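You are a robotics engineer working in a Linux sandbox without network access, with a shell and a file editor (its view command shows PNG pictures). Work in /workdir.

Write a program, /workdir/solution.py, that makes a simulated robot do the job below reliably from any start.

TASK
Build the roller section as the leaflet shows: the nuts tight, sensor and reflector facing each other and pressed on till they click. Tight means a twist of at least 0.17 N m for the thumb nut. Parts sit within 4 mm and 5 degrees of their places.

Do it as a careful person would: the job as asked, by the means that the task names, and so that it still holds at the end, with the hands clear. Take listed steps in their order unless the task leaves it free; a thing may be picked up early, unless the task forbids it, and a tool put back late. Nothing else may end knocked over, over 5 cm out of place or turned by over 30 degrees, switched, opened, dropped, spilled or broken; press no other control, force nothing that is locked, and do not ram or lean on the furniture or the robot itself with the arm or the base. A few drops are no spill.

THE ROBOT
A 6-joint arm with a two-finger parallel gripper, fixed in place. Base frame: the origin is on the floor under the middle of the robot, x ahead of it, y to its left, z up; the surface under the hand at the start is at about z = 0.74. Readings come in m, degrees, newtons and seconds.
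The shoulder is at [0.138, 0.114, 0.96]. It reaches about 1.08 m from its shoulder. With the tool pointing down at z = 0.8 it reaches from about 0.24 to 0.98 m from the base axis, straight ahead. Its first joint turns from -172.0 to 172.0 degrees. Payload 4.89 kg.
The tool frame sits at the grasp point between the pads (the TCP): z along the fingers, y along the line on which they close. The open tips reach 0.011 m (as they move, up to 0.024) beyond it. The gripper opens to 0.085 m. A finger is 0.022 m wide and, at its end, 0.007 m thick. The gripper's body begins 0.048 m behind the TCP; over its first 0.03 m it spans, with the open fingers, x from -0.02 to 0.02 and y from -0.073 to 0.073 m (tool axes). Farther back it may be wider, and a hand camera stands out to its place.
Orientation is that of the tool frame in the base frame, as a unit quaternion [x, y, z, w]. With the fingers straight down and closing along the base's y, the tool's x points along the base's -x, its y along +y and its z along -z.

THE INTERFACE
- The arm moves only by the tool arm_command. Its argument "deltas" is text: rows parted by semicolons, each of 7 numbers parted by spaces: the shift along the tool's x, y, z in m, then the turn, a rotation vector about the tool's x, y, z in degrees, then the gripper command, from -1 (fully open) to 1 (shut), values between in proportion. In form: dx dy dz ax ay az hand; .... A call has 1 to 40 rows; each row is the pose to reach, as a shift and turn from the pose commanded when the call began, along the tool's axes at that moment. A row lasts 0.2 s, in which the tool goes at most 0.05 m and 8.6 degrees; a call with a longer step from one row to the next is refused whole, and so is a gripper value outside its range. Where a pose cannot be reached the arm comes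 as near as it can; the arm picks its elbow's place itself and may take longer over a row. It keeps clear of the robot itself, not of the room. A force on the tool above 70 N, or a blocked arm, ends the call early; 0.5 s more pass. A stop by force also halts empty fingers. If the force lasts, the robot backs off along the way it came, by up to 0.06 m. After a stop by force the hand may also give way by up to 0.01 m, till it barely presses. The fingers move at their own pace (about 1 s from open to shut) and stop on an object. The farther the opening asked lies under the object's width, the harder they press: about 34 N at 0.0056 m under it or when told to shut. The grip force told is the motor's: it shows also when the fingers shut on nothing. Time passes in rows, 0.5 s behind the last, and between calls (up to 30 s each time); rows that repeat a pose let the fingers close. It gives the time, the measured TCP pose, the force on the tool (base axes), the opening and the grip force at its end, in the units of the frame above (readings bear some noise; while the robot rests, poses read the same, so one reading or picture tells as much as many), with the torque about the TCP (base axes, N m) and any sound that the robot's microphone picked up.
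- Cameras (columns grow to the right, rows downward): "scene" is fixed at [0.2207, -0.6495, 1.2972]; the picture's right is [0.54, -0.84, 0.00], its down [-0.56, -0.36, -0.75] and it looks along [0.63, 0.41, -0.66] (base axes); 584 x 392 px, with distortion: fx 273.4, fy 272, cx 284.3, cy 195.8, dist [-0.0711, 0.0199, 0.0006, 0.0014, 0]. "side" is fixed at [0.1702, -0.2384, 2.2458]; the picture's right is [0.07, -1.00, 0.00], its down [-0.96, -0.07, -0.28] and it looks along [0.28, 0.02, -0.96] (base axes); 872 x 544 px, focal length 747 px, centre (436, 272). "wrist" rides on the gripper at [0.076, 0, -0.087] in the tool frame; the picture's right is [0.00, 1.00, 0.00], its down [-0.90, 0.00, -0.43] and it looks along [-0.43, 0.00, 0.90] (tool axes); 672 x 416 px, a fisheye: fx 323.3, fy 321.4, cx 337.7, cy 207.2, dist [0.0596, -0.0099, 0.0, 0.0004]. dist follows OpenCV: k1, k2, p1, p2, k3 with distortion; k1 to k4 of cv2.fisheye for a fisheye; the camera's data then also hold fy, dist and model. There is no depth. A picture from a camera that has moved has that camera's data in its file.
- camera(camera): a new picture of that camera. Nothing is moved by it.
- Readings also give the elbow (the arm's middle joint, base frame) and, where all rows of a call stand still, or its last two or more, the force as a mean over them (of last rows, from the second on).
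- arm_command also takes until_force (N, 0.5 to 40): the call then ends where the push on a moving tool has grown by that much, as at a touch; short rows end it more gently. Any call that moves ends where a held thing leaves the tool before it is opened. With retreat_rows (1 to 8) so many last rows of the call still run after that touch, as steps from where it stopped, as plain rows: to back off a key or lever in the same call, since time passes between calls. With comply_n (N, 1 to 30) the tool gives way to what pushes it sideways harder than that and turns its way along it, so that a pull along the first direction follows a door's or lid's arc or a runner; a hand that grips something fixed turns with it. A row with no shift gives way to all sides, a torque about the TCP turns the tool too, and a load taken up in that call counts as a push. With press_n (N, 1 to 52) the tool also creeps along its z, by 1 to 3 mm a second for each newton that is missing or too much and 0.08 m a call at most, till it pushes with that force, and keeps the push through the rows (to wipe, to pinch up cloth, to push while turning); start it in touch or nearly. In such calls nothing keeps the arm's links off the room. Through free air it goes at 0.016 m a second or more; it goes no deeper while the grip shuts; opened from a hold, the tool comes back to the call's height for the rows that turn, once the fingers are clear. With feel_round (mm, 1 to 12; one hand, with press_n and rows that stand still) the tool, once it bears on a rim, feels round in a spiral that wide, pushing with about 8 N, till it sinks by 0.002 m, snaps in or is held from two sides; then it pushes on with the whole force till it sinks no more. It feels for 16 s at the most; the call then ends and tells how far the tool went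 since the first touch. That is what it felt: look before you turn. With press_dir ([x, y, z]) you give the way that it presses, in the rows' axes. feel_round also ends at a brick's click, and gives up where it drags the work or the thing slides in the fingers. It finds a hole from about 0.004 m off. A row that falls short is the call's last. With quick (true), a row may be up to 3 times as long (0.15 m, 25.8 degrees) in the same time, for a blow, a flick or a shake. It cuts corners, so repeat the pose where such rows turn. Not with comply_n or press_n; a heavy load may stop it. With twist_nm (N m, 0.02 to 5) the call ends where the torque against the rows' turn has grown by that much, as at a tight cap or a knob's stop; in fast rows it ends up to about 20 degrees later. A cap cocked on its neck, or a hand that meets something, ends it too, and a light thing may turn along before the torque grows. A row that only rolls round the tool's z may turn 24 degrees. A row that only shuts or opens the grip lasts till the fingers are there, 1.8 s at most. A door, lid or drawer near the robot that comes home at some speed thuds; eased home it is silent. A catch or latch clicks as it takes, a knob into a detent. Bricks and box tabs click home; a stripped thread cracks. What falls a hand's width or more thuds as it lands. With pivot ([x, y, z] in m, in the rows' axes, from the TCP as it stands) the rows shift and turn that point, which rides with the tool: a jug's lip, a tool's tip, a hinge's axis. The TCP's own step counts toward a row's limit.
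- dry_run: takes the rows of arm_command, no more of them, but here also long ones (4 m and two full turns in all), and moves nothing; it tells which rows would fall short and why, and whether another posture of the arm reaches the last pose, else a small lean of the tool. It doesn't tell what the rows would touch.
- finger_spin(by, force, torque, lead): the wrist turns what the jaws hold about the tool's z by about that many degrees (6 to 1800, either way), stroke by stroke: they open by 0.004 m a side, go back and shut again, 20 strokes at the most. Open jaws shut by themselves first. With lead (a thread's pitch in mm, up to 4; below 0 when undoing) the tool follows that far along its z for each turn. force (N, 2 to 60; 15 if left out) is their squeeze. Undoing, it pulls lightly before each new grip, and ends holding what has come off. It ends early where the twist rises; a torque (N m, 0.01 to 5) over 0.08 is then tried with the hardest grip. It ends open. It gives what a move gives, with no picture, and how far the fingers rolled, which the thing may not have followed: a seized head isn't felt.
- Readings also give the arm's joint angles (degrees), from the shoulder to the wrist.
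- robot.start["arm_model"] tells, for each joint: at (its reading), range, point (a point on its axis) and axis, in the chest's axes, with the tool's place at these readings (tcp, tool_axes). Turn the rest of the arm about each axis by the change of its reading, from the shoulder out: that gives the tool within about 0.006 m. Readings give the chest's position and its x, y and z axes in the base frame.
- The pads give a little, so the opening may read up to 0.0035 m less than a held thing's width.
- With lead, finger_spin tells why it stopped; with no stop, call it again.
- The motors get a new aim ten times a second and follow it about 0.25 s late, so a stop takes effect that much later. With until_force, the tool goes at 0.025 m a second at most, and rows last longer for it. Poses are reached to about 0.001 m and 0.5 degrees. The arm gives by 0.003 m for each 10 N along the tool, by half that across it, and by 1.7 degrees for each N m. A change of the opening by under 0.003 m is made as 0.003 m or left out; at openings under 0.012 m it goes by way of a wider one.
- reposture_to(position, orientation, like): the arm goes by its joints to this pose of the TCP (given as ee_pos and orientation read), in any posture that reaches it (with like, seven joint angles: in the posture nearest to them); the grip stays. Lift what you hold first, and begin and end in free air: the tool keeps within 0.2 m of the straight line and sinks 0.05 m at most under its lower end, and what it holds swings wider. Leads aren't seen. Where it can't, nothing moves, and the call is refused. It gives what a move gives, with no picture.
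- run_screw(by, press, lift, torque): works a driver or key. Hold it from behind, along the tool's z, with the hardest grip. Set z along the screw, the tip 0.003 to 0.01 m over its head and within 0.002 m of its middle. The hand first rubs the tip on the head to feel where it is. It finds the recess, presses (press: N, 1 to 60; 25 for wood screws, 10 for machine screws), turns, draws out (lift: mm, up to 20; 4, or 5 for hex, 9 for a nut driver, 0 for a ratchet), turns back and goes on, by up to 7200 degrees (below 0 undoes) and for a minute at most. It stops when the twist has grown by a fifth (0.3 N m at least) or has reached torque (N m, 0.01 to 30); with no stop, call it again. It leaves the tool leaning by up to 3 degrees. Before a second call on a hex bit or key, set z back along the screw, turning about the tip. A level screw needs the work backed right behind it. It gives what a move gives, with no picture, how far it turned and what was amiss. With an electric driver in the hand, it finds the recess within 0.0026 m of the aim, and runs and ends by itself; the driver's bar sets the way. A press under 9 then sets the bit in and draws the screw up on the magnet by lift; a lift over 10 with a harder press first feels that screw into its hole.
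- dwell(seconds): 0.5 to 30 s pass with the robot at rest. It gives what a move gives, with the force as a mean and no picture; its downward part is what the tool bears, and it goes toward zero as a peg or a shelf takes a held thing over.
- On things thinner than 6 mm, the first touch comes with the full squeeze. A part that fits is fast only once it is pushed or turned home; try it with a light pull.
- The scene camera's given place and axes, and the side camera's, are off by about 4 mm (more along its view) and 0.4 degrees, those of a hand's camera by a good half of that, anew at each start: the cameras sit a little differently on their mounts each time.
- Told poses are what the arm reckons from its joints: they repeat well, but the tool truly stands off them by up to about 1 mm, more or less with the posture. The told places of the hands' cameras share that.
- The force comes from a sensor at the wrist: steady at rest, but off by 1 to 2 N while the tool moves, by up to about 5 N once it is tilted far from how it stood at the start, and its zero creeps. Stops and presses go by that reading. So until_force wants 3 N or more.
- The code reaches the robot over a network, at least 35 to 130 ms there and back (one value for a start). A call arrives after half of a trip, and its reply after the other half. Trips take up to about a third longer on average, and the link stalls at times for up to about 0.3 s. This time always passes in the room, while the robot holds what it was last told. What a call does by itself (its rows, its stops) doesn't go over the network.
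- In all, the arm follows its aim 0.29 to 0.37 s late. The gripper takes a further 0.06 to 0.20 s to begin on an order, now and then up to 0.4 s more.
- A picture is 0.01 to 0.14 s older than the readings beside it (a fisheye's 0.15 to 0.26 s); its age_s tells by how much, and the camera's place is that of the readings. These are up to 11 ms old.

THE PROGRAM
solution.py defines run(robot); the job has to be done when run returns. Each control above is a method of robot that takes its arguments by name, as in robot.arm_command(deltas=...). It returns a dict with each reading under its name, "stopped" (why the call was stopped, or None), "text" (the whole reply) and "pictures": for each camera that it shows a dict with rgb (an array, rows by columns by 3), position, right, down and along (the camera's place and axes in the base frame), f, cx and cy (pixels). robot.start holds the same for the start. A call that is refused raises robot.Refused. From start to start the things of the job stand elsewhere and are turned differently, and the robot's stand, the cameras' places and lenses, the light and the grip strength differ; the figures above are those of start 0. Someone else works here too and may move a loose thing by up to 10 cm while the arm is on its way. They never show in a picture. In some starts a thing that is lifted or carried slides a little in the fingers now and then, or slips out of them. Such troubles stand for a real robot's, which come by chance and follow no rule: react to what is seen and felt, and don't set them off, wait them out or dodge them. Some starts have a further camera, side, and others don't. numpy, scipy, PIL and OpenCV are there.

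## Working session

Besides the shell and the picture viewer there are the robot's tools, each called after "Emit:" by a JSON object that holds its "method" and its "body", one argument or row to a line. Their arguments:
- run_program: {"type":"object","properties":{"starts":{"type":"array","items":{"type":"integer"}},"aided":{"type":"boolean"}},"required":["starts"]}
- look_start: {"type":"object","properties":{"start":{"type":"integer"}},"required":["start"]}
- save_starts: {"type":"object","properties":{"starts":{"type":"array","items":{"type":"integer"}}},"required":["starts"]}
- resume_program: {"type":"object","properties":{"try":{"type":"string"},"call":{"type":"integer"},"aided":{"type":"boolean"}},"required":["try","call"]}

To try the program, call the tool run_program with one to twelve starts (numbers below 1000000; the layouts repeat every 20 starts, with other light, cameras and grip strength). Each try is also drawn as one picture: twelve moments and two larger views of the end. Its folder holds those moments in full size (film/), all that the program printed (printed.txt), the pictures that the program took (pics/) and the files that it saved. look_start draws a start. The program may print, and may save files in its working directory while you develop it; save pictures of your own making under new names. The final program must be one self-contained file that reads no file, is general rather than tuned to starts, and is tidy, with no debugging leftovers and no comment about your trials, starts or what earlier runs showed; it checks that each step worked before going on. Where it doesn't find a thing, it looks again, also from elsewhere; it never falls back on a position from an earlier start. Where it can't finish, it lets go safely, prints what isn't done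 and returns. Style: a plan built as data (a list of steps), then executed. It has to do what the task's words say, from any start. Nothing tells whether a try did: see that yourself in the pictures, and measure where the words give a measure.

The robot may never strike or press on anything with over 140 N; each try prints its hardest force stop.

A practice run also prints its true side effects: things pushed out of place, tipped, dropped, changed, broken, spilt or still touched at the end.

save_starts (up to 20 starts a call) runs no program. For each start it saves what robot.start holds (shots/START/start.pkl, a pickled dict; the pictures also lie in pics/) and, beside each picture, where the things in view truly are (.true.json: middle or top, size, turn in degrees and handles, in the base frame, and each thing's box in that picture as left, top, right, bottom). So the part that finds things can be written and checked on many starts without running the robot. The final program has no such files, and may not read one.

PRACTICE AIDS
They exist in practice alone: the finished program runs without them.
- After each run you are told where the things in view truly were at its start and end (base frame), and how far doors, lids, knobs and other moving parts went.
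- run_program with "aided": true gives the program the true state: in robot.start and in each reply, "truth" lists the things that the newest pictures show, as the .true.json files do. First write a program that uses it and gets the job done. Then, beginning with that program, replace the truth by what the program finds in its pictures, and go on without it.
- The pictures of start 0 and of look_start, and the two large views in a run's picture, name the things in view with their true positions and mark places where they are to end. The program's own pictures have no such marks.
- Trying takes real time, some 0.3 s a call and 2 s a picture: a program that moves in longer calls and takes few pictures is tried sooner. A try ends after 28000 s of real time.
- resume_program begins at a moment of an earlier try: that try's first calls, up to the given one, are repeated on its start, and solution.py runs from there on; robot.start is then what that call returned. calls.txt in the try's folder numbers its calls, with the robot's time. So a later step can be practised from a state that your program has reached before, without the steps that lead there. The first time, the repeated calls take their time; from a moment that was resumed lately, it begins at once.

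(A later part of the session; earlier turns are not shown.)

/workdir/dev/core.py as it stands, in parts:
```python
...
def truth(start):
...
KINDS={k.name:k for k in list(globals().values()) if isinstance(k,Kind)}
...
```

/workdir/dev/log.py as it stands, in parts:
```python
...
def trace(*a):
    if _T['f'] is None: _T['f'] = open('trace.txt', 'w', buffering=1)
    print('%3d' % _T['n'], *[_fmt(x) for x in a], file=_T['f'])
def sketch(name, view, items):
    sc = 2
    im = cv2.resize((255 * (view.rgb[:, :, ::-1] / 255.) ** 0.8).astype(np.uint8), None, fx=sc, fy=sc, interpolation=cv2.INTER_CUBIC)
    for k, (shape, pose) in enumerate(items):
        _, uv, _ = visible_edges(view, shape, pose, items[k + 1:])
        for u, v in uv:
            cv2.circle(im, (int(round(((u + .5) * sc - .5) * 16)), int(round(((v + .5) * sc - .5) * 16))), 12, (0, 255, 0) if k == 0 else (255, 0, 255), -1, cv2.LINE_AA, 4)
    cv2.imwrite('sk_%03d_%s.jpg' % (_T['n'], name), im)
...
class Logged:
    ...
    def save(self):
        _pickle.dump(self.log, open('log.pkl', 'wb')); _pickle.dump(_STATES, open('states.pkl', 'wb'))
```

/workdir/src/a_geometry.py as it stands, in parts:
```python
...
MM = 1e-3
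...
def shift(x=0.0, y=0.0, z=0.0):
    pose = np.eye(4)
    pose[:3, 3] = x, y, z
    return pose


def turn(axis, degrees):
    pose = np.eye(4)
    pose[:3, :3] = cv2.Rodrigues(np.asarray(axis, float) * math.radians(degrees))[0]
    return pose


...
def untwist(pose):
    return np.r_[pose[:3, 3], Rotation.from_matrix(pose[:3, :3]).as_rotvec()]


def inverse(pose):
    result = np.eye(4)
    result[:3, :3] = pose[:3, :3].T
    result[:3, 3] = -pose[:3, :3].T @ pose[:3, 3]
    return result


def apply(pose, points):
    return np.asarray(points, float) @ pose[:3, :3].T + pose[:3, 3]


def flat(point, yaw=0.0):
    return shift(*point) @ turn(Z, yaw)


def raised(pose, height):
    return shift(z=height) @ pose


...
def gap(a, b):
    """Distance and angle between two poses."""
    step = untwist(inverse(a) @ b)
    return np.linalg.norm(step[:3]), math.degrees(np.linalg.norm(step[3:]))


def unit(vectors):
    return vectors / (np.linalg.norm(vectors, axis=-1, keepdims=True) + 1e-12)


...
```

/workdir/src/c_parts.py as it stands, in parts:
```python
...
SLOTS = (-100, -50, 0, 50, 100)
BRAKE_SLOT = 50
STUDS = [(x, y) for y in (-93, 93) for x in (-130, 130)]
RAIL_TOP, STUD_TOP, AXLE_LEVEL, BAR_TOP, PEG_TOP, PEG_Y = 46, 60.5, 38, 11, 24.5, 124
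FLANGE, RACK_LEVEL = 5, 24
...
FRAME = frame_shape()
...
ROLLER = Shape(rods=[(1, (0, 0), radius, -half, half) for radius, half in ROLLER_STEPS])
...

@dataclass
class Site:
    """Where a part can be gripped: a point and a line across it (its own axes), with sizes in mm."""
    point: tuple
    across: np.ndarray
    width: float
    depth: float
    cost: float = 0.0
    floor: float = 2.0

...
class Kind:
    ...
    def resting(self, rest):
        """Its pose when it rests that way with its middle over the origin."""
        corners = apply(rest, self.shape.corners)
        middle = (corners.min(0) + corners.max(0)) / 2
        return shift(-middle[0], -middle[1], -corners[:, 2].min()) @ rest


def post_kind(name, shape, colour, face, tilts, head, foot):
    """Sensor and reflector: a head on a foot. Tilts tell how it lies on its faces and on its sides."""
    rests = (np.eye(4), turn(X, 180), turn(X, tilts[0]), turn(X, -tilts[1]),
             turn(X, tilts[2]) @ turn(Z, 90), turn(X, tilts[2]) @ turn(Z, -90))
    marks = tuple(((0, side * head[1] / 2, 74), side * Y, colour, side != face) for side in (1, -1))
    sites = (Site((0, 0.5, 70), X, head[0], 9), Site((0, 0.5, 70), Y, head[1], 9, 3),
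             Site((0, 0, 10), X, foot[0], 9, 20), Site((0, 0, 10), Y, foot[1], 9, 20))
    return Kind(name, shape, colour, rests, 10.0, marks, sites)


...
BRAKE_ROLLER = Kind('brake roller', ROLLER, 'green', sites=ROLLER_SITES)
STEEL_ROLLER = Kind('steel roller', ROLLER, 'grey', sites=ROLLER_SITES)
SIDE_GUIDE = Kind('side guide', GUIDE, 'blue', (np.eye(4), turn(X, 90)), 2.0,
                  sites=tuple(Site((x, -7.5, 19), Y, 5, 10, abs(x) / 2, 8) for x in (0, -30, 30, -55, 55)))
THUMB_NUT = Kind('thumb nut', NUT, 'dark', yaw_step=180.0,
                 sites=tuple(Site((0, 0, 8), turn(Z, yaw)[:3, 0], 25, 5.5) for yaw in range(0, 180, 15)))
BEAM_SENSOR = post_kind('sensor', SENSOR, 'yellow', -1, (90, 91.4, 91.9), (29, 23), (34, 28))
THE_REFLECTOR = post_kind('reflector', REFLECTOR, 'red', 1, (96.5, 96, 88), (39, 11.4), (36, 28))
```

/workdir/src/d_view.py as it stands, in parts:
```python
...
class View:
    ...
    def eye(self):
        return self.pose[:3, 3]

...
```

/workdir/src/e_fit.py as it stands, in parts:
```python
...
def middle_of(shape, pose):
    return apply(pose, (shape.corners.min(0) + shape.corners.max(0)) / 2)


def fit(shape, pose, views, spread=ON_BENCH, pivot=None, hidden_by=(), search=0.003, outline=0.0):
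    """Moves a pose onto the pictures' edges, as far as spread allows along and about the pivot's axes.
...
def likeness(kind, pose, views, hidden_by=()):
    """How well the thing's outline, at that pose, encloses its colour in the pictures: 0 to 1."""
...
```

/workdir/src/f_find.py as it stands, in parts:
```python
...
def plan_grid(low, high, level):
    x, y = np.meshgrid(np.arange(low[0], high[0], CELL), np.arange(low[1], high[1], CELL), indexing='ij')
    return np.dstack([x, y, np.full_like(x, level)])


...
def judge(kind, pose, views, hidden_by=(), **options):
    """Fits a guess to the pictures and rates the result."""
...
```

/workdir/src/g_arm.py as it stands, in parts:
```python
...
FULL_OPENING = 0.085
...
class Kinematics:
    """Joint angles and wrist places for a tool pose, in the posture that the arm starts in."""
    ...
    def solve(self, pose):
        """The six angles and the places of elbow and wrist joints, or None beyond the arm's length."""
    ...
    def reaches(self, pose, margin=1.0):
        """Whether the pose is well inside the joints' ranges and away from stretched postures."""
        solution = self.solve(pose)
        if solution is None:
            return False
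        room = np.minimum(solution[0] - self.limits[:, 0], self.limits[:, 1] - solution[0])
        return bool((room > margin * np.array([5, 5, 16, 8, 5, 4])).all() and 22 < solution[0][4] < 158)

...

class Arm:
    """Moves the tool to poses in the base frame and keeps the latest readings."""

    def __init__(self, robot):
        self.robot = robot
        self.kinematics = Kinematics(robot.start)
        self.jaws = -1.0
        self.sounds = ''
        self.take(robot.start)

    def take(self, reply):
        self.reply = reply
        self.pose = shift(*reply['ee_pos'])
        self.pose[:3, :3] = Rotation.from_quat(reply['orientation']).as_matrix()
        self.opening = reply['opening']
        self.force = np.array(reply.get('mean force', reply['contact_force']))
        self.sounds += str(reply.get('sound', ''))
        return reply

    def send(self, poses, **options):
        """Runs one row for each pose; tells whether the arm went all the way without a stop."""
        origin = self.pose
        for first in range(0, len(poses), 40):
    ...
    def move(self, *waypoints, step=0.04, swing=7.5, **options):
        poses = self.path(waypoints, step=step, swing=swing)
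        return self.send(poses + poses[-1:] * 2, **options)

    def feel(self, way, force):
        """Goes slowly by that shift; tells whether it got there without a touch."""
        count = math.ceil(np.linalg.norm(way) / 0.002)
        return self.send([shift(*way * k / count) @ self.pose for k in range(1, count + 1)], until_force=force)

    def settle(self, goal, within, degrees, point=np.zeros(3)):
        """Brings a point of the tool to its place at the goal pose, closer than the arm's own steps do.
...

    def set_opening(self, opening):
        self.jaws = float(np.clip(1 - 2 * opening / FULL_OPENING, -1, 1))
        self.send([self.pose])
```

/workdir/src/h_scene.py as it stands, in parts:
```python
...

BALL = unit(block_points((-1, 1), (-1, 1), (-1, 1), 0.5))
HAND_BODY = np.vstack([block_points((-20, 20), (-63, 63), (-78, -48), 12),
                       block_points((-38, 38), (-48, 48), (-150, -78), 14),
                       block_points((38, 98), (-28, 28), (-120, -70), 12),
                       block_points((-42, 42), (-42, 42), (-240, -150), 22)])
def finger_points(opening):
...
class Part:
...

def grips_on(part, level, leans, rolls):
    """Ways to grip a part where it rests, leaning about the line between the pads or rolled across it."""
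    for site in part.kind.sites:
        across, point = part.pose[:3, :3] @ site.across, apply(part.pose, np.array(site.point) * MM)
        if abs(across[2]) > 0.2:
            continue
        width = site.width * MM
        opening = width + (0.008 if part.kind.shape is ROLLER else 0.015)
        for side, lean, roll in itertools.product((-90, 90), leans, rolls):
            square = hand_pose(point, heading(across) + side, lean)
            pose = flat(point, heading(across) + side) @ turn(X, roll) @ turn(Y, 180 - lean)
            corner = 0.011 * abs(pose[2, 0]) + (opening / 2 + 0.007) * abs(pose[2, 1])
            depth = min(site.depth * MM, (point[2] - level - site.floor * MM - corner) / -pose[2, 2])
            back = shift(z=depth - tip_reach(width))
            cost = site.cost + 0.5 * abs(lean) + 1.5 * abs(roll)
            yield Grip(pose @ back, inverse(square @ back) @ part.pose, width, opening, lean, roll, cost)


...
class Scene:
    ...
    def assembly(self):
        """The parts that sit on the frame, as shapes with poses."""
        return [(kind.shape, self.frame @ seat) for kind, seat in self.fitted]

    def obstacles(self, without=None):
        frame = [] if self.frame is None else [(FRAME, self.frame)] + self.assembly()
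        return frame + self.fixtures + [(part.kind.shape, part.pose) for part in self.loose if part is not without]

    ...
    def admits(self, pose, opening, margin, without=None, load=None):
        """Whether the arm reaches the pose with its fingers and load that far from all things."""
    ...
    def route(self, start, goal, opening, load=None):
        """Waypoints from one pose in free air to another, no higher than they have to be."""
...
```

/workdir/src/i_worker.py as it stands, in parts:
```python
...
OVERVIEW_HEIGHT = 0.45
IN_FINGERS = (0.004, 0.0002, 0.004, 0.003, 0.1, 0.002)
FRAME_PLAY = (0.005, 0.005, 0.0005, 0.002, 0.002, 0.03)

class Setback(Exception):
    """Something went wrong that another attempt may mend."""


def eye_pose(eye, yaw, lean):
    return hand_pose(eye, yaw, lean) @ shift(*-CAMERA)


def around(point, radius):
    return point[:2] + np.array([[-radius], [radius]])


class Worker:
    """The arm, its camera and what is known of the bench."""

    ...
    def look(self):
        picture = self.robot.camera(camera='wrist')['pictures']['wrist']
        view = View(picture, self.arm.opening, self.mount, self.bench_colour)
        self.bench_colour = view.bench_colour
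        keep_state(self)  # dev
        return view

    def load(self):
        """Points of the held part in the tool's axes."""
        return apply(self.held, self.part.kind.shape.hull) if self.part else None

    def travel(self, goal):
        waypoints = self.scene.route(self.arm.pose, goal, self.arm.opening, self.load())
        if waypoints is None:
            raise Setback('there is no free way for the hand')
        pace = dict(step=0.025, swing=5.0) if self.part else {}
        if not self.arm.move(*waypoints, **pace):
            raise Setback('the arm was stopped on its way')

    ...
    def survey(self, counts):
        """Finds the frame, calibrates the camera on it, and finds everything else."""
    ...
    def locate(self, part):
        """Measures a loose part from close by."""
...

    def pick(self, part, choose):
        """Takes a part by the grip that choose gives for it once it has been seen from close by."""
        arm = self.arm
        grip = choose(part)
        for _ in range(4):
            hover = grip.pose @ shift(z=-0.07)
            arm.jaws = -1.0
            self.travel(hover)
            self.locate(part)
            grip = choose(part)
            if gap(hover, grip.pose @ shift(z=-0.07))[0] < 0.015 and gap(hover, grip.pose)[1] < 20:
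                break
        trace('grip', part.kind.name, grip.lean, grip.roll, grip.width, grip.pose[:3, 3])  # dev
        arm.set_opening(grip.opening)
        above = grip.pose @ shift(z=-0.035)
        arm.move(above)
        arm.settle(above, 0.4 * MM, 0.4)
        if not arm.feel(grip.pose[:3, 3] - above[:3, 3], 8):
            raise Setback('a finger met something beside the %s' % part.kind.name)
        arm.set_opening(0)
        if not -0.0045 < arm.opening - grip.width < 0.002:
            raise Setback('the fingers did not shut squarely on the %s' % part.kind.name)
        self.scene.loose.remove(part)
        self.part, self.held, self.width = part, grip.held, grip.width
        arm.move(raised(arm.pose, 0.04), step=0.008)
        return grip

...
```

View /workdir/v/a.png

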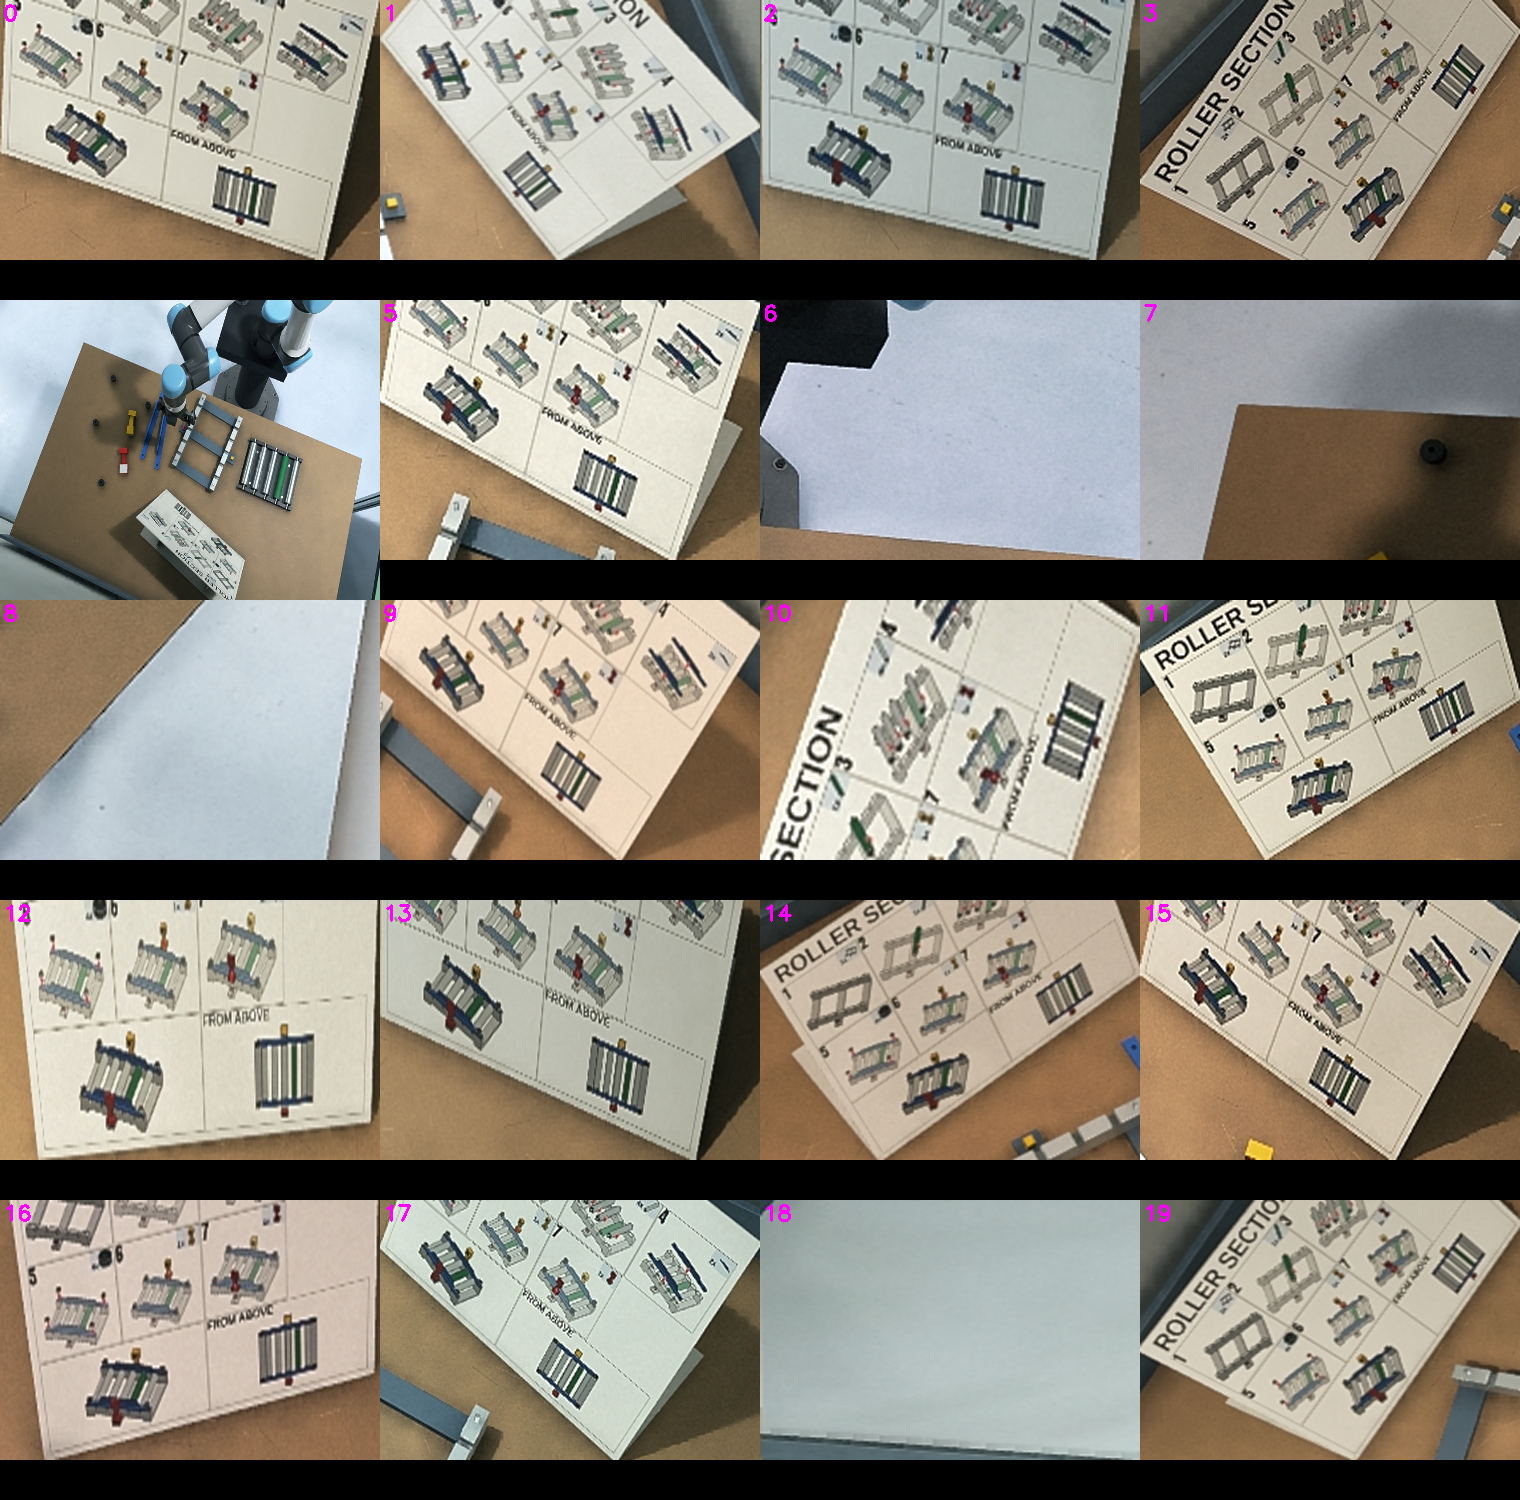

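```bash
cd /workdir; python3 - <<'E'
import re
def sub(f,a,b,n=1):
    s=open(f).read(); assert a in s,(f,a); open(f,'w').write(s.replace(a,b,n))
sub('src/c_parts.py',"""    rests = (np.eye(4), turn(X, 180), turn(X, tilts[0]), turn(X, -tilts[1]),
""","""    rests = (np.eye(4), turn(X, tilts[0]), turn(X, -tilts[1]),
""")
sub('src/g_arm.py','''class Arm:
    """Moves the tool to poses in the base frame and keeps the latest readings."""

    def __init__(self, robot):
        self.robot = robot
        self.kinematics = Kinematics(robot.start)
        self.jaws = -1.0
        self.sounds = ''
''','''class Setback(Exception):
    """Something went wrong that another attempt may mend."""


class Arm:
    """Moves the tool to poses in the base frame and keeps the latest readings."""

    def __init__(self, robot):
        self.robot = robot
        self.kinematics = Kinematics(robot.start)
        self.jaws = -1.0
        self.holding = 0.0
        self.sounds = ''
''')
sub('src/g_arm.py','''        self.sounds += str(reply.get('sound', ''))
        return reply
''','''        self.sounds += str(reply.get('sound', ''))
        if self.opening < self.holding - 0.0035 or 'left the tool' in str(reply.get('stopped')):
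            self.holding = 0.0
            raise Setback('the part slipped out of the fingers')
        return reply
''')
sub('src/g_arm.py','''    def set_opening(self, opening):
''','''    def set_opening(self, opening):
        self.holding = 0.0
''')
s=open('src/h_scene.py').read()
s=s.replace('''def grips_on(part, level, leans, rolls):''','''@dataclass
class Transfer:
    """A grip, and where the part goes with it: to a seat on the frame, or else to a pose on the bench."""
    grip: Grip
    seat: np.ndarray = None
    spot: np.ndarray = None


def grips_on(part, level, leans, rolls):''')
s=s.replace('''BALL = unit(''','''HOVER, LIFT = 0.07, 0.04
LEANS = (0, 15, -15, 30, -30, 45, -45, -53, -60)
ROLLS = (0, 15, -15, 28, -28)
BALL = unit(''')
s+='''
    def grips(self, part, leans=(0,), rolls=(0,), rest=None):
        """The grips that can be had on a part, the best first; with rest, those that can set it down so."""
        grips = grips_on(part, self.level, leans, rolls)
        if rest is not None:
            grips = [grip for grip in grips if self.clears_bench(part.kind.resting(rest) @ inverse(grip.held), grip)]
        for grip in sorted(grips, key=lambda grip: grip.cost):
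            if (self.kinematics.reaches(raised(grip.pose, LIFT)) and self.admits(grip.pose, grip.opening, 0.001)
                    and self.admits(grip.pose @ shift(z=-HOVER), FULL_OPENING, 0.008)):
                yield grip

    @staticmethod
    def clears_bench(pose, grip):
        return (pose[2, 2] < -0.49 and apply(pose, HAND_BODY)[:, 2].min() > 0.015
                and apply(pose, finger_points(grip.opening))[:, 2].min() > 0.001)

    def is_free(self, points, margin, without=None):
        """Whether the points are well on the bench and outside the boxes round all things."""
        for shape, pose in self.obstacles(without):
            local = apply(inverse(pose), points)
            if ((local > shape.low.min(0) - margin) & (local < shape.high.max(0) + margin)).all(1).any():
                return False
        return bool(((points[:, :2] > self.area[0] + 0.05) & (points[:, :2] < self.area[1] - 0.05)).all())

    def spots(self, part):
        """Free points of the bench within easy reach, the handiest first."""
        points = plan_grid(*self.area, self.level)[::12, ::12].reshape(-1, 3)
        unhandy = abs(np.linalg.norm((points - self.kinematics.base)[:, :2], axis=1) - 0.62)
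        costs = np.linalg.norm(points - part.middle, axis=1) + 1.5 * np.maximum(unhandy - 0.1, 0)
        return (points[i] for i in np.argsort(costs) if unhandy[i] < 0.2 and self.is_free(points[i:i + 1], 0.05, part))

    def to_seat(self, part, seats):
        """The transfer with an upright hand that needs the least turning of the wrist, if there is one."""
        options = []
        for grip, seat in itertools.product(self.grips(part), seats):
            goal = self.frame @ seat @ inverse(grip.held)
            if goal[2, 2] < -0.9 and self.kinematics.reaches(goal) and self.kinematics.reaches(raised(goal, HOVER)):
                rolls = [self.kinematics.solve(pose)[0][5] for pose in (grip.pose, goal)]
                options.append((grip.cost + 0.02 * (abs(rolls[1]) + abs(rolls[1] - rolls[0])), goal, grip, seat))
        return next((Transfer(grip, seat) for _, goal, grip, seat in sorted(options, key=lambda option: option[0])
                     if self.admits(goal, grip.opening, 0.001, part)), None)

    def to_bench(self, part, grips, rest, useful):
        """A transfer by one of the grips that leaves the part resting that way at a free and useful place."""
        for point in itertools.islice(self.spots(part), 60 if grips else 0):
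            spots = [flat(point, yaw) @ part.kind.resting(rest) for yaw in range(0, 360, 20)]
            spots = [spot for spot in spots if self.is_free(apply(spot, part.kind.shape.hull), 0.03, part)]
            options = [(grip, spot, spot @ inverse(grip.held)) for grip in grips for spot in spots]
            options.sort(key=lambda option: option[0].cost + 0.1 * gap(option[0].pose, option[2])[1])
            for grip, spot, goal in options:
                if (self.kinematics.reaches(goal, 1.5) and self.kinematics.reaches(raised(goal, HOVER))
                        and self.admits(goal, grip.opening, 0.003, part)
                        and self.admits(goal @ shift(z=-HOVER), grip.opening, 0.008, part)):
                    if self.supposing(part, spot, useful):
                        return Transfer(grip, spot=spot)
        return None

    @staticmethod
    def supposing(part, pose, question):
        """The answer to the question if the part were at that pose."""
        actual, part.pose = part.pose, pose
        answer = question()
        part.pose = actual
        return answer

    def transfer(self, part, seats):
        """The next move on a part's way: to its seat, else upright onto the bench, else nearer as it lies."""
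        upright = part.kind.rests[0]

        def seating():
            return self.to_seat(part, seats)

        def righting():
            return list(itertools.islice(self.grips(part, LEANS, rest=upright), 6))

        transfer = (seating() or self.to_bench(part, righting(), upright, seating)
                    or self.to_bench(part, list(itertools.islice(self.grips(part, LEANS, ROLLS), 6)), part.pose,
                                     lambda: seating() or righting()))
        if transfer is None:
            raise Setback('the hand cannot get at the %s' % part.kind.name)
        return transfer
'''
open('src/h_scene.py','w').write(s)
E
cat > dev/t_plan.py <<'E'
from core import *
import time
for st in map(int,sys.argv[1:]) if sys.argv[1:] else range(20):
    S=pickle.load(open(f'/workdir/shots/{st}/start.pkl','rb'))
    sc=Scene(Kinematics(S)); sc.area=np.array([[.385,-.84],[1.17,.55]])
    T=truth(st); sc.frame=[p for n,s,p in T if n=='roller frame'][0]
    sc.loose=[Part(KINDS[{'beam sensor':'sensor'}.get(n,n)],p) for n,s,p in T if n!='roller frame']
    for p in sc.loose:
        if p.kind.shape is not ROLLER: p.pose=raised(p.pose,0.74-apply(p.pose,p.kind.shape.corners)[:,2].min())
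    out=[]
    def go(p,seats):
        t0=time.time(); o=[]
        for _ in range(4):
            try: t=sc.transfer(p,seats)
            except Setback as e: o.append('FAIL'); break
            if t.seat is not None: sc.loose.remove(p); sc.fitted.append((p.kind,t.seat)); break
            goal=t.spot@inverse(t.grip.held)
            r=sc.route(raised(t.grip.pose,LIFT),raised(goal,.03),t.grip.width,None)
            o.append('r%.2f l%d/%d w%d d%.2f->%d%s'%(np.hypot(*(p.middle-sc.kinematics.base)[:2]),t.grip.lean,t.grip.roll,t.grip.width*1e3,np.linalg.norm(p.middle-middle_of(p.kind.shape,t.spot)),math.degrees(math.acos(-goal[2,2])),'' if r else ' NOROUTE')); p.pose=t.spot
        if o: out.append(p.kind.name[-6:]+': '+' | '.join(o)+' (%.1fs)'%(time.time()-t0))
    for x,p in zip(SLOTS,[p for p in sc.loose if p.kind.shape is ROLLER]):
        s=shift(x*MM,0,AXLE_LEVEL*MM); go(p,[s,s@turn(Z,180)])
    for a,p in zip((0,180),[p for p in sc.loose if p.kind is SIDE_GUIDE]): go(p,[turn(Z,a)@shift(0,.093,.046)])
    for (x,y),p in zip(STUDS,[p for p in sc.loose if p.kind is THUMB_NUT]): go(p,[shift(x*MM,y*MM,.056)@turn(Z,a) for a in range(0,360,30)])
    for k,y in ((BEAM_SENSOR,1),(THE_REFLECTOR,-1)):
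        for p in [p for p in sc.loose if p.kind is k]: go(p,[shift(0,y*.124,.011)])
    print(st,'; '.join(out))
E
cd dev; export OMP_NUM_THREADS=1; time python3 t_plan.py
```

```text
0 sensor: r0.99 l0/-28 w29 d0.26->0 | r0.72 l30/0 w29 d0.03->60 (0.2s); lector: r0.65 l-45/0 w39 d0.04->51 (0.1s)
1 sensor: r0.92 l15/0 w29 d0.20->15 | r0.72 l30/0 w29 d0.03->60 (0.2s); lector: r0.76 l-45/0 w39 d0.05->51 (0.1s)
2 mb nut: r0.98 l15/0 w25 d0.25->15 (0.4s); sensor: r0.89 l0/0 w29 d0.17->0 | r0.72 l-30/0 w29 d0.03->59 (0.2s); lector: r0.75 l0/0 w39 d0.03->0 | r0.72 l-45/0 w39 d0.03->51 (0.2s)
3 sensor: r1.00 l-15/15 w29 d0.28->14 | r0.72 l30/0 w29 d0.03->60 (0.2s); lector: r0.97 l0/15 w39 d0.25->0 | r0.72 l-45/0 w39 d0.03->51 (0.2s)
4 mb nut: r0.93 l15/0 w25 d0.22->15 (0.4s); sensor: r0.71 l-30/0 w29 d0.03->59 (0.1s); lector: r0.80 l0/0 w39 d0.07->0 | r0.73 l-45/0 w39 d0.03->51 (0.3s)
5 mb nut: r1.01 l30/0 w25 d0.29->29 (0.4s); sensor: r0.50 l30/0 w29 d0.04->60 (0.1s); lector: r0.79 l-45/0 w39 d0.08->51 (0.1s)
6 mb nut: r0.95 l15/0 w25 d0.23->15 (0.4s); sensor: r0.78 l30/0 w29 d0.07->60 (0.1s); lector: r0.73 l-45/0 w39 d0.04->51 (0.1s)
7 sensor: r0.75 l0/0 w29 d0.03->0 | r0.72 l-30/0 w29 d0.03->59 (0.2s); lector: r0.48 l-45/0 w39 d0.06->51 (0.1s)
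8 sensor: r0.67 l-30/0 w29 d0.03->59 (0.1s); lector: r0.82 l0/0 w39 d0.11->0 | r0.72 l-45/0 w39 d0.03->51 (0.2s)
9 mb nut: r0.34 l-15/0 w25 d0.18->14 (0.4s); sensor: r0.62 l30/0 w29 d0.03->60 (0.1s); lector: r0.51 l-45/0 w39 d0.13->51 (0.1s)
10 mb nut: r0.95 l15/0 w25 d0.23->15 (0.4s); mb nut: r0.93 l15/0 w25 d0.19->15 (0.4s); sensor: r0.77 l-30/0 w29 d0.05->59 (0.1s); lector: r0.67 l-45/0 w39 d0.04->51 (0.1s)
11 mb nut: r1.00 l-30/0 w25 d0.28->30 (0.4s); sensor: r0.64 l-30/0 w29 d0.03->59 (0.1s); lector: r0.92 l15/0 w39 d0.20->15 | r0.72 l-45/0 w39 d0.03->51 (0.3s)
12 mb nut: r1.01 l-30/0 w25 d0.29->30 (0.3s); sensor: r0.56 l-30/0 w29 d0.03->59 (0.1s); lector: r0.86 l-45/0 w39 d0.15->51 (0.1s)
13 mb nut: r0.98 l15/0 w25 d0.26->15 (0.8s); mb nut: r0.99 l30/0 w25 d0.27->29 (0.3s); sensor: r0.78 l0/0 w29 d0.07->0 | r0.72 l-30/0 w29 d0.03->59 (0.2s); lector: r0.87 l0/0 w39 d0.14->0 | r0.73 l-45/0 w39 d0.03->51 (0.2s)
14 sensor: r0.79 l0/0 w29 d0.07->0 | r0.72 l-30/0 w29 d0.03->59 (0.2s); lector: r0.94 l0/15 w39 d0.21->0 | r0.72 l-45/0 w39 d0.03->51 (0.2s)
15 sensor: r0.76 l0/0 w29 d0.02->0 | r0.77 l30/0 w29 d0.03->60 (0.3s); lector: r0.78 l-45/0 w39 d0.11->51 (0.1s)
16 sensor: r0.56 l30/0 w29 d0.03->60 (0.1s); lector: r0.67 l-45/0 w39 d0.04->51 (0.1s)
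17 mb nut: r1.01 l30/0 w25 d0.29->29 (0.3s); mb nut: r0.95 l15/0 w25 d0.21->15 (0.3s); sensor: r0.80 l30/0 w29 d0.08->60 (0.1s); lector: r0.85 l0/0 w39 d0.13->0 | r0.72 l-45/0 w39 d0.03->51 (0.2s)
18  guide: r0.96 l-45/0 w5 d0.42->45 (0.2s); sensor: r0.66 l-30/0 w29 d0.03->60 (0.1s); lector: r0.81 l-45/0 w39 d0.10->51 (0.1s)
19 mb nut: r0.93 l15/0 w25 d0.22->15 (0.3s); sensor: r0.81 l-30/0 w29 d0.10->59 (0.1s); lector: r0.97 l30/0 w39 d0.25->29 | r0.72 l-45/0 w39 d0.03->51 (0.3s)
real	0m22.883s
user	0m21.293s
sys	0m0.310s
```

```bash
cd /workdir; python3 - <<'E'
def sub(f,a,b,n=1):
    s=open(f).read(); assert a in s,(f,a); open(f,'w').write(s.replace(a,b,n))
sub('src/h_scene.py',"options.sort(key=lambda option: option[0].cost + 0.1 * gap(option[0].pose, option[2])[1])","options.sort(key=lambda o: o[0].cost + 0.1 * gap(o[0].pose, o[2])[1] + 100 * (1 + o[2][2, 2]))")
sub('src/h_scene.py',"rest=upright), 6)","rest=upright), 8)")
s=open('src/i_worker.py').read()
s=s.replace('''class Setback(Exception):
    """Something went wrong that another attempt may mend."""


''','')
s=s.replace("IN_FINGERS = (0.004, 0.0002, 0.004, 0.003, 0.1, 0.002)","HELD_STILL = (0.003, 0.001, 0.002, 0.006, 0.01, 0.006)\nHELD_SLID = (0.01, 0.001, 0.01, 0.006, 0.2, 0.006)")
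i=s.index("    def pick(self, part, choose):")
s=s[:i]+'''    def pick(self, part, seats):
        """Takes a part, once it has been seen from close by, for the next move on its way to one of the seats."""
        arm = self.arm
        transfer = self.scene.transfer(part, seats)
        for _ in range(4):
            hover = transfer.grip.pose @ shift(z=-HOVER)
            arm.jaws = -1.0
            self.travel(hover)
            self.locate(part)
            transfer = self.scene.transfer(part, seats)
            distance, angle = gap(hover, transfer.grip.pose @ shift(z=-HOVER))
            if distance < 0.015 and angle < 20:
                break
        else:
            raise Setback('the %s looks different each time' % part.kind.name)
        grip = transfer.grip
        trace('grip', part.kind.name, grip.lean, grip.roll, grip.width, grip.pose[:3, 3], transfer.seat is not None)  # dev
        arm.set_opening(grip.opening)
        above = grip.pose @ shift(z=-0.035)
        arm.move(above)
        arm.settle(above, 0.5 * MM, 0.4)
        if not arm.feel(grip.pose[:3, 3] - above[:3, 3], 8):
            raise Setback('a finger met something beside the %s' % part.kind.name)
        arm.set_opening(0)
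        trace('shut', arm.opening)  # dev
        if not -0.0035 < arm.opening - grip.width < (0.009 if grip.roll else 0.002):
            raise Setback('the fingers did not shut squarely on the %s' % part.kind.name)
        self.scene.loose.remove(part)
        self.part, self.held, self.width = part, grip.held, grip.width
        arm.holding = grip.width
        arm.move(raised(arm.pose, LIFT), step=0.008)
        return transfer

    def measure_held(self, view):
        shape, tool = self.part.kind.shape, self.arm.pose
        result = fit(shape, tool @ self.held, [view], HELD_STILL, tool, search=0)
        trace('held', untwist(inverse(tool) @ result.pose @ inverse(self.held)) * 1e3, result.support, result.count, likeness(self.part.kind, result.pose, [view]))  # dev
        slid = fit(shape, tool @ self.held, [view], HELD_SLID, tool, search=0.006)
        trace('slid', untwist(inverse(tool) @ slid.pose @ inverse(self.held)) * 1e3, slid.support, slid.count, likeness(self.part.kind, slid.pose, [view]))  # dev
        if slid.support > result.support + 0.08:
            result = slid
        self.held = inverse(tool) @ result.pose
        sketch('held', view, [(shape, result.pose)])  # dev

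    def measure_frame(self, view):
        hidden_by = self.scene.assembly() + ([(self.part.kind.shape, self.arm.pose @ self.held)] if self.part else [])
        pivot = shift(*self.arm.pose[:2, 3], self.scene.level + RAIL_TOP * MM)
        result = fit(FRAME, self.scene.frame, [view], FRAME_PLAY, pivot, hidden_by)
        trace('frame', untwist(inverse(pivot) @ result.pose @ inverse(self.scene.frame) @ pivot) * 1e3, result.support, result.count)  # dev
        if result.support < 0.4:
            raise Setback('the frame is no longer where it was')
        self.scene.frame = result.pose
        sketch('frame', view, [(FRAME, result.pose)] + hidden_by[-1:])  # dev

    def release(self, opening):
        """Lets go and draws the fingers back; gives the part with the pose it had in them."""
        part, part.pose = self.part, self.arm.pose @ self.held
        self.part = None
        self.arm.set_opening(opening)
        self.arm.move(self.arm.pose @ shift(z=-0.05), step=0.01)
        return part

    def put_down(self, spot):
        arm = self.arm
        self.travel(raised(spot @ inverse(self.held), 0.03))
        self.measure_held(self.look())
        goal = spot @ inverse(self.held)
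        arm.move(raised(goal, 0.008), step=0.01)
        arm.feel(-0.014 * Z, 4)
        trace('put down', (arm.pose - goal)[:3, 3] * 1e3)  # dev
        part = self.release(self.width + 0.015)
        part.pose = spot
        self.scene.loose.append(part)

    def fetch(self, kind, seats):
        """Ends with a part of that kind in the hand; gives the seat that it can go on as it is held."""
        parts = [part for part in self.scene.loose if part.kind is kind]
        if not parts:
            raise Setback('there is no %s in sight' % kind.name)
        part = min(parts, key=lambda part: np.linalg.norm(part.middle - apply(self.scene.frame, seats[0][:3, 3])))
        for _ in range(5):
            transfer = self.pick(part, seats)
            if transfer.seat is not None:
                return transfer.seat
            self.put_down(transfer.spot)
        self.put_down(transfer.spot)
        raise Setback('the %s cannot be gripped as it has to be' % kind.name)

    def recover(self):
        arm = self.arm
        if self.part and not arm.holding:
            self.scene.loose.append(self.part)
            self.part = None
        elif self.part:
            raise RuntimeError('holding')
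        elif arm.opening < 0.07:
            arm.set_opening(arm.opening + 0.012)
        self.look()
        arm.move(raised(arm.pose, 0.08), step=0.02)
        arm.set_opening(FULL_OPENING)
        self.look()
'''
open('src/i_worker.py','w').write(s)
E
cat > src/j_job.py <<'E'


# ---------------------------------------------------------------- the job

@dataclass
class Way:
    """How a kind of part goes onto its seat, in mm and degrees."""
    hover: float        # the height over the seat from which the camera checks part and frame
    entry: float        # the height at which it is lined up, just clear of what takes it
    within: float       # how closely it is lined up
    degrees: float
    short: float        # how far over the seat the first touch may come
    yaws: tuple = (0,)  # the turns about the upright under which the part is the same


@dataclass
class Step:
    name: str
    kind: Kind
    seat: np.ndarray
    way: Way
    finish: object


def offer(worker, step):
    """Fetches a part and lowers it onto its seat until it touches; gives the tool's pose for the part fully home."""
    arm, way = worker.arm, step.way
    seat = worker.fetch(step.kind, [step.seat @ turn(Z, yaw) for yaw in way.yaws])
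    for _ in range(3):
        worker.travel(raised(worker.scene.frame @ seat @ inverse(worker.held), way.hover * MM))
        view = worker.look()
        worker.measure_held(view)
        worker.measure_frame(view)
        home = worker.scene.frame @ seat @ inverse(worker.held)
        entry = raised(home, way.entry * MM)
        arm.move(entry, step=0.01)
        arm.settle(entry, way.within * MM, way.degrees, worker.held[:3, 3])
        arm.feel(-(way.entry + 3) * MM * Z, 5)
        trace('touch', (arm.pose - home)[:3, 3] * 1e3)  # dev
        if arm.pose[2, 3] - home[2, 3] < way.short * MM:
            return home
        arm.move(raised(arm.pose, way.entry * MM), step=0.005)
    raise Setback('the %s does not go onto its seat' % step.kind.name)


def lay(worker, home):
    worker.release(worker.width + (0.008 if worker.part.kind.shape is ROLLER else 0.015))


def screw_down(worker, home):
    arm, rolled = worker.arm, 0.0
    arm.holding = 0.0
    for _ in range(5):
        reply = arm.take(worker.robot.finger_spin(by=1800, force=15, torque=0.25, lead=0.8))
        rolled += reply['fingers rolled']
        if 'twist' in reply['text']:
            break
    trace('rolled', rolled)  # dev
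    worker.release(0.04)


def press_home(worker, home):
    arm = worker.arm
    for force in (10, 20, 30, 40):
        arm.send([arm.pose] * 12, press_n=force)
        trace('pressed', force, (arm.pose - home)[:3, 3] * 1e3, arm.force, arm.sounds)  # dev
    worker.look()
    arm.feel(0.012 * Z, 5)
    trace('pulled', (arm.pose - home)[:3, 3] * 1e3, arm.force)  # dev
    worker.release(worker.width + 0.015)


def check_seated(worker, step):
    view = worker.look()
    worker.scene.fitted.append((step.kind, step.seat))
    worker.measure_frame(view)
    place = worker.scene.frame @ step.seat
    others = [(FRAME, worker.scene.frame)] + worker.scene.assembly()[:-1]
    seen = judge(step.kind, place, [view], others, spread=(0.002, 0.002, 0.003, 0.03, 0.03, 0.05))
    trace('seated', untwist(inverse(place) @ seen.pose) * 1e3, seen.likeness, seen.support, seen.merit)  # dev
    sketch('seated', view, [(step.kind.shape, seen.pose)])  # dev


def make_plan():
    rolling = Way(hover=30, entry=17, within=0.5, degrees=0.25, short=6, yaws=(0, 180))
    guiding = Way(hover=30, entry=18, within=0.3, degrees=0.1, short=4)
    screwing = Way(hover=40, entry=13, within=0.3, degrees=1, short=7.5, yaws=tuple(range(0, 360, 30)))
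    pressing = Way(hover=45, entry=17, within=0.3, degrees=0.3, short=16)

    def at(x, y, z):
        return shift(x * MM, y * MM, z * MM)

    plan = [Step('brake roller', BRAKE_ROLLER, at(BRAKE_SLOT, 0, AXLE_LEVEL), rolling, lay)]
    plan += [Step('steel roller %d' % n, STEEL_ROLLER, at(x, 0, AXLE_LEVEL), rolling, lay)
             for n, x in enumerate([x for x in SLOTS if x != BRAKE_SLOT], 1)]
    plan += [Step('side guide %d' % n, SIDE_GUIDE, turn(Z, yaw) @ at(0, 93, RAIL_TOP), guiding, lay)
             for n, yaw in enumerate((0, 180), 1)]
    plan += [Step('thumb nut %d' % n, THUMB_NUT, at(x, y, RAIL_TOP + FLANGE), screwing, screw_down)
             for n, (x, y) in enumerate(STUDS, 1)]
    plan += [Step('sensor', BEAM_SENSOR, at(0, PEG_Y, BAR_TOP), pressing, press_home),
             Step('reflector', THE_REFLECTOR, at(0, -PEG_Y, BAR_TOP), pressing, press_home)]
    return plan
E
cat > dev/e5.py <<'E'
def run(robot):
    robot = Logged(robot)
    try:
        w = Worker(robot)
        w.survey({SIDE_GUIDE: 2, THUMB_NUT: 4, BEAM_SENSOR: 1, THE_REFLECTOR: 1})
        for step in make_plan()[-2:]:
            for attempt in range(2):
                try:
                    trace('STEP', step.name)
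                    step.finish(w, offer(w, step)); check_seated(w, step)
                    break
                except Setback as e:
                    trace('SETBACK', e); print(step.name, e); w.recover()
    finally:
        robot.save()
E
dev/mk dev/e5.py
```

```text
(no output)
```

Emit:
{"method": "run_program", "body": {
  "starts": [0,3,8,6],
  "aided": true
}}

```text
start 0: the program ran to its end; ended at 188 s after 85 calls; force stops 0; side effects: none; picture: runs/011_start0/film.png
truly, at the start (base frame, m): roller frame middle [0.565, -0.156, 0.77], turned -92.0 degrees; steel roller middle [0.58, 0.264, 0.764], turned -90.0 degrees; steel roller middle [0.58, 0.114, 0.764], turned -90.0 degrees; steel roller middle [0.58, 0.066, 0.764], turned -90.0 degrees; brake roller middle [0.58, 0.214, 0.764], turned -90.0 degrees; steel roller middle [0.58, 0.164, 0.764], turned -90.0 degrees; side guide middle [0.577, -0.389, 0.755], turned 174.0 degrees; side guide middle [0.707, -0.493, 0.755], turned 171.0 degrees; thumb nut middle [0.567, -0.562, 0.748], turned -151.0 degrees; thumb nut middle [0.502, -0.625, 0.748], turned 27.0 degrees; thumb nut middle [0.776, -0.244, 0.748], turned -84.0 degrees; thumb nut middle [0.675, -0.616, 0.748], turned 6.0 degrees; beam sensor middle [0.833, -0.613, 0.754], turned 148.0 degrees; reflector middle [0.467, -0.505, 0.751], turned -134.0 degrees
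truly, at the end (base frame, m): roller frame middle [0.565, -0.156, 0.77], turned -92.0 degrees; steel roller middle [0.58, 0.264, 0.764], turned -90.0 degrees; steel roller middle [0.58, 0.114, 0.764], turned -90.0 degrees; steel roller middle [0.58, 0.066, 0.764], turned -90.0 degrees; brake roller middle [0.58, 0.214, 0.764], turned -90.0 degrees; steel roller middle [0.58, 0.164, 0.764], turned -90.0 degrees; side guide middle [0.577, -0.389, 0.755], turned 174.0 degrees; side guide middle [0.707, -0.493, 0.755], turned 171.0 degrees; thumb nut middle [0.567, -0.562, 0.748], turned -151.0 degrees; thumb nut middle [0.502, -0.625, 0.748], turned 27.0 degrees; thumb nut middle [0.776, -0.244, 0.748], turned -84.0 degrees; thumb nut middle [0.675, -0.616, 0.748], turned 6.0 degrees; beam sensor middle [0.848, -0.625, 0.754], turned 137.0 degrees; reflector middle [0.441, -0.152, 0.798], turned -92.0 degrees
sensor the part slipped out of the fingers
sensor the part slipped out of the fingers

start 3: the program ran to its end; ended at 144 s after 68 calls; force stops 0; side effects: none; picture: runs/011_start3/film.png
truly, at the start (base frame, m): roller frame middle [0.697, -0.138, 0.77], turned -80.0 degrees; steel roller middle [0.68, 0.264, 0.764], turned -90.0 degrees; steel roller middle [0.68, 0.114, 0.764], turned -90.0 degrees; steel roller middle [0.68, 0.066, 0.764], turned -90.0 degrees; brake roller middle [0.68, 0.214, 0.764], turned -90.0 degrees; steel roller middle [0.68, 0.164, 0.764], turned -90.0 degrees; side guide middle [0.651, -0.357, 0.755], turned 3.0 degrees; side guide middle [0.694, -0.405, 0.755], turned 1.0 degrees; thumb nut middle [0.875, -0.37, 0.748], turned -79.0 degrees; thumb nut middle [0.66, -0.568, 0.748], turned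 -157.0 degrees; thumb nut middle [0.717, -0.501, 0.748], turned -47.0 degrees; thumb nut middle [0.604, -0.535, 0.748], turned 154.0 degrees; beam sensor middle [0.925, -0.496, 0.754], turned -57.0 degrees; reflector middle [0.814, -0.613, 0.751], turned -50.0 degrees
truly, at the end (base frame, m): roller frame middle [0.697, -0.138, 0.77], turned -80.0 degrees; steel roller middle [0.68, 0.264, 0.764], turned -90.0 degrees; steel roller middle [0.68, 0.114, 0.764], turned -90.0 degrees; steel roller middle [0.68, 0.066, 0.764], turned -90.0 degrees; brake roller middle [0.68, 0.214, 0.764], turned -90.0 degrees; steel roller middle [0.68, 0.164, 0.764], turned -90.0 degrees; side guide middle [0.651, -0.357, 0.755], turned 3.0 degrees; side guide middle [0.694, -0.405, 0.755], turned 1.0 degrees; thumb nut middle [0.875, -0.37, 0.748], turned -79.0 degrees; thumb nut middle [0.66, -0.568, 0.748], turned -157.0 degrees; thumb nut middle [0.717, -0.501, 0.748], turned -47.0 degrees; thumb nut middle [0.604, -0.535, 0.748], turned 154.0 degrees; beam sensor middle [0.925, -0.496, 0.754], turned -57.0 degrees; reflector middle [0.841, -0.631, 0.751], turned -33.0 degrees
sensor the sensor looks different each time
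sensor the sensor looks different each time
reflector the fingers did not shut squarely on the reflector
reflector the fingers did not shut squarely on the reflector

start 8: the program ran to its end; ended at 183 s after 87 calls; force stops 0; side effects: none; picture: runs/011_start8/film.png
truly, at the start (base frame, m): roller frame middle [0.56, -0.102, 0.77], turned 10.0 degrees; steel roller middle [0.53, 0.314, 0.764], turned -90.0 degrees; steel roller middle [0.53, 0.164, 0.764], turned -90.0 degrees; steel roller middle [0.53, 0.116, 0.764], turned -90.0 degrees; brake roller middle [0.53, 0.264, 0.764], turned -90.0 degrees; steel roller middle [0.53, 0.214, 0.764], turned -90.0 degrees; side guide middle [0.547, -0.306, 0.755], turned 1.0 degrees; side guide middle [0.523, -0.623, 0.755], turned -179.0 degrees; thumb nut middle [0.405, -0.366, 0.748], turned -90.0 degrees; thumb nut middle [0.474, -0.453, 0.748], turned -171.0 degrees; thumb nut middle [0.697, -0.375, 0.748], turned 43.0 degrees; thumb nut middle [0.504, -0.351, 0.748], turned 58.0 degrees; beam sensor middle [0.569, -0.433, 0.754], turned -39.0 degrees; reflector middle [0.686, -0.537, 0.751], turned 116.0 degrees
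truly, at the end (base frame, m): roller frame middle [0.56, -0.102, 0.77], turned 11.0 degrees; steel roller middle [0.53, 0.314, 0.764], turned -90.0 degrees; steel roller middle [0.53, 0.164, 0.764], turned -90.0 degrees; steel roller middle [0.53, 0.116, 0.764], turned -90.0 degrees; brake roller middle [0.53, 0.264, 0.764], turned -90.0 degrees; steel roller middle [0.53, 0.214, 0.764], turned -90.0 degrees; side guide middle [0.547, -0.306, 0.755], turned 1.0 degrees; side guide middle [0.523, -0.623, 0.755], turned -179.0 degrees; thumb nut middle [0.405, -0.366, 0.748], turned -90.0 degrees; thumb nut middle [0.474, -0.453, 0.748], turned -171.0 degrees; thumb nut middle [0.697, -0.375, 0.748], turned 43.0 degrees; thumb nut middle [0.504, -0.351, 0.748], turned 58.0 degrees; beam sensor middle [0.505, -0.478, 0.754], turned -36.0 degrees; reflector middle [0.583, -0.224, 0.798], turned 11.0 degrees; leaflet middle [0.906, -0.081, 0.873], turned -92.0 degrees
sensor the sensor is no longer where it was
sensor the sensor is no longer where it was

start 6: the program ran to its end; ended at 231 s after 91 calls; force stops 0; side effects: none; picture: runs/011_start6/film.png
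truly, at the start (base frame, m): roller frame middle [0.576, -0.188, 0.77], turned 169.0 degrees; steel roller middle [0.58, 0.214, 0.764], turned -90.0 degrees; steel roller middle [0.58, 0.064, 0.764], turned -90.0 degrees; steel roller middle [0.58, 0.016, 0.764], turned -90.0 degrees; brake roller middle [0.58, 0.164, 0.764], turned -90.0 degrees; steel roller middle [0.58, 0.114, 0.764], turned -90.0 degrees; side guide middle [0.571, -0.413, 0.755], turned -1.0 degrees; side guide middle [0.562, -0.497, 0.755], turned 5.0 degrees; thumb nut middle [0.545, -0.647, 0.748], turned -40.0 degrees; thumb nut middle [0.567, -0.699, 0.748], turned -142.0 degrees; thumb nut middle [0.826, -0.568, 0.748], turned 49.0 degrees; thumb nut middle [0.76, -0.554, 0.748], turned 129.0 degrees; beam sensor middle [0.593, -0.565, 0.754], turned -85.0 degrees; reflector middle [0.462, -0.611, 0.751], turned 118.0 degrees; leaflet middle [0.903, -0.208, 0.873], turned -85.0 degrees
truly, at the end (base frame, m): roller frame middle [0.576, -0.188, 0.77], turned 169.0 degrees; steel roller middle [0.58, 0.214, 0.764], turned -90.0 degrees; steel roller middle [0.58, 0.064, 0.764], turned -90.0 degrees; steel roller middle [0.58, 0.016, 0.764], turned -90.0 degrees; brake roller middle [0.58, 0.164, 0.764], turned -90.0 degrees; steel roller middle [0.58, 0.114, 0.764], turned -90.0 degrees; side guide middle [0.571, -0.413, 0.755], turned -1.0 degrees; side guide middle [0.562, -0.497, 0.755], turned 5.0 degrees; thumb nut middle [0.545, -0.647, 0.748], turned -40.0 degrees; thumb nut middle [0.567, -0.699, 0.748], turned -142.0 degrees; thumb nut middle [0.826, -0.568, 0.748], turned 49.0 degrees; thumb nut middle [0.76, -0.554, 0.748], turned 129.0 degrees; beam sensor middle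 [0.552, -0.31, 0.797], turned 168.0 degrees; reflector middle [0.601, -0.067, 0.798], turned 169.0 degrees; leaflet middle [0.903, -0.208, 0.873], turned -85.0 degrees
```

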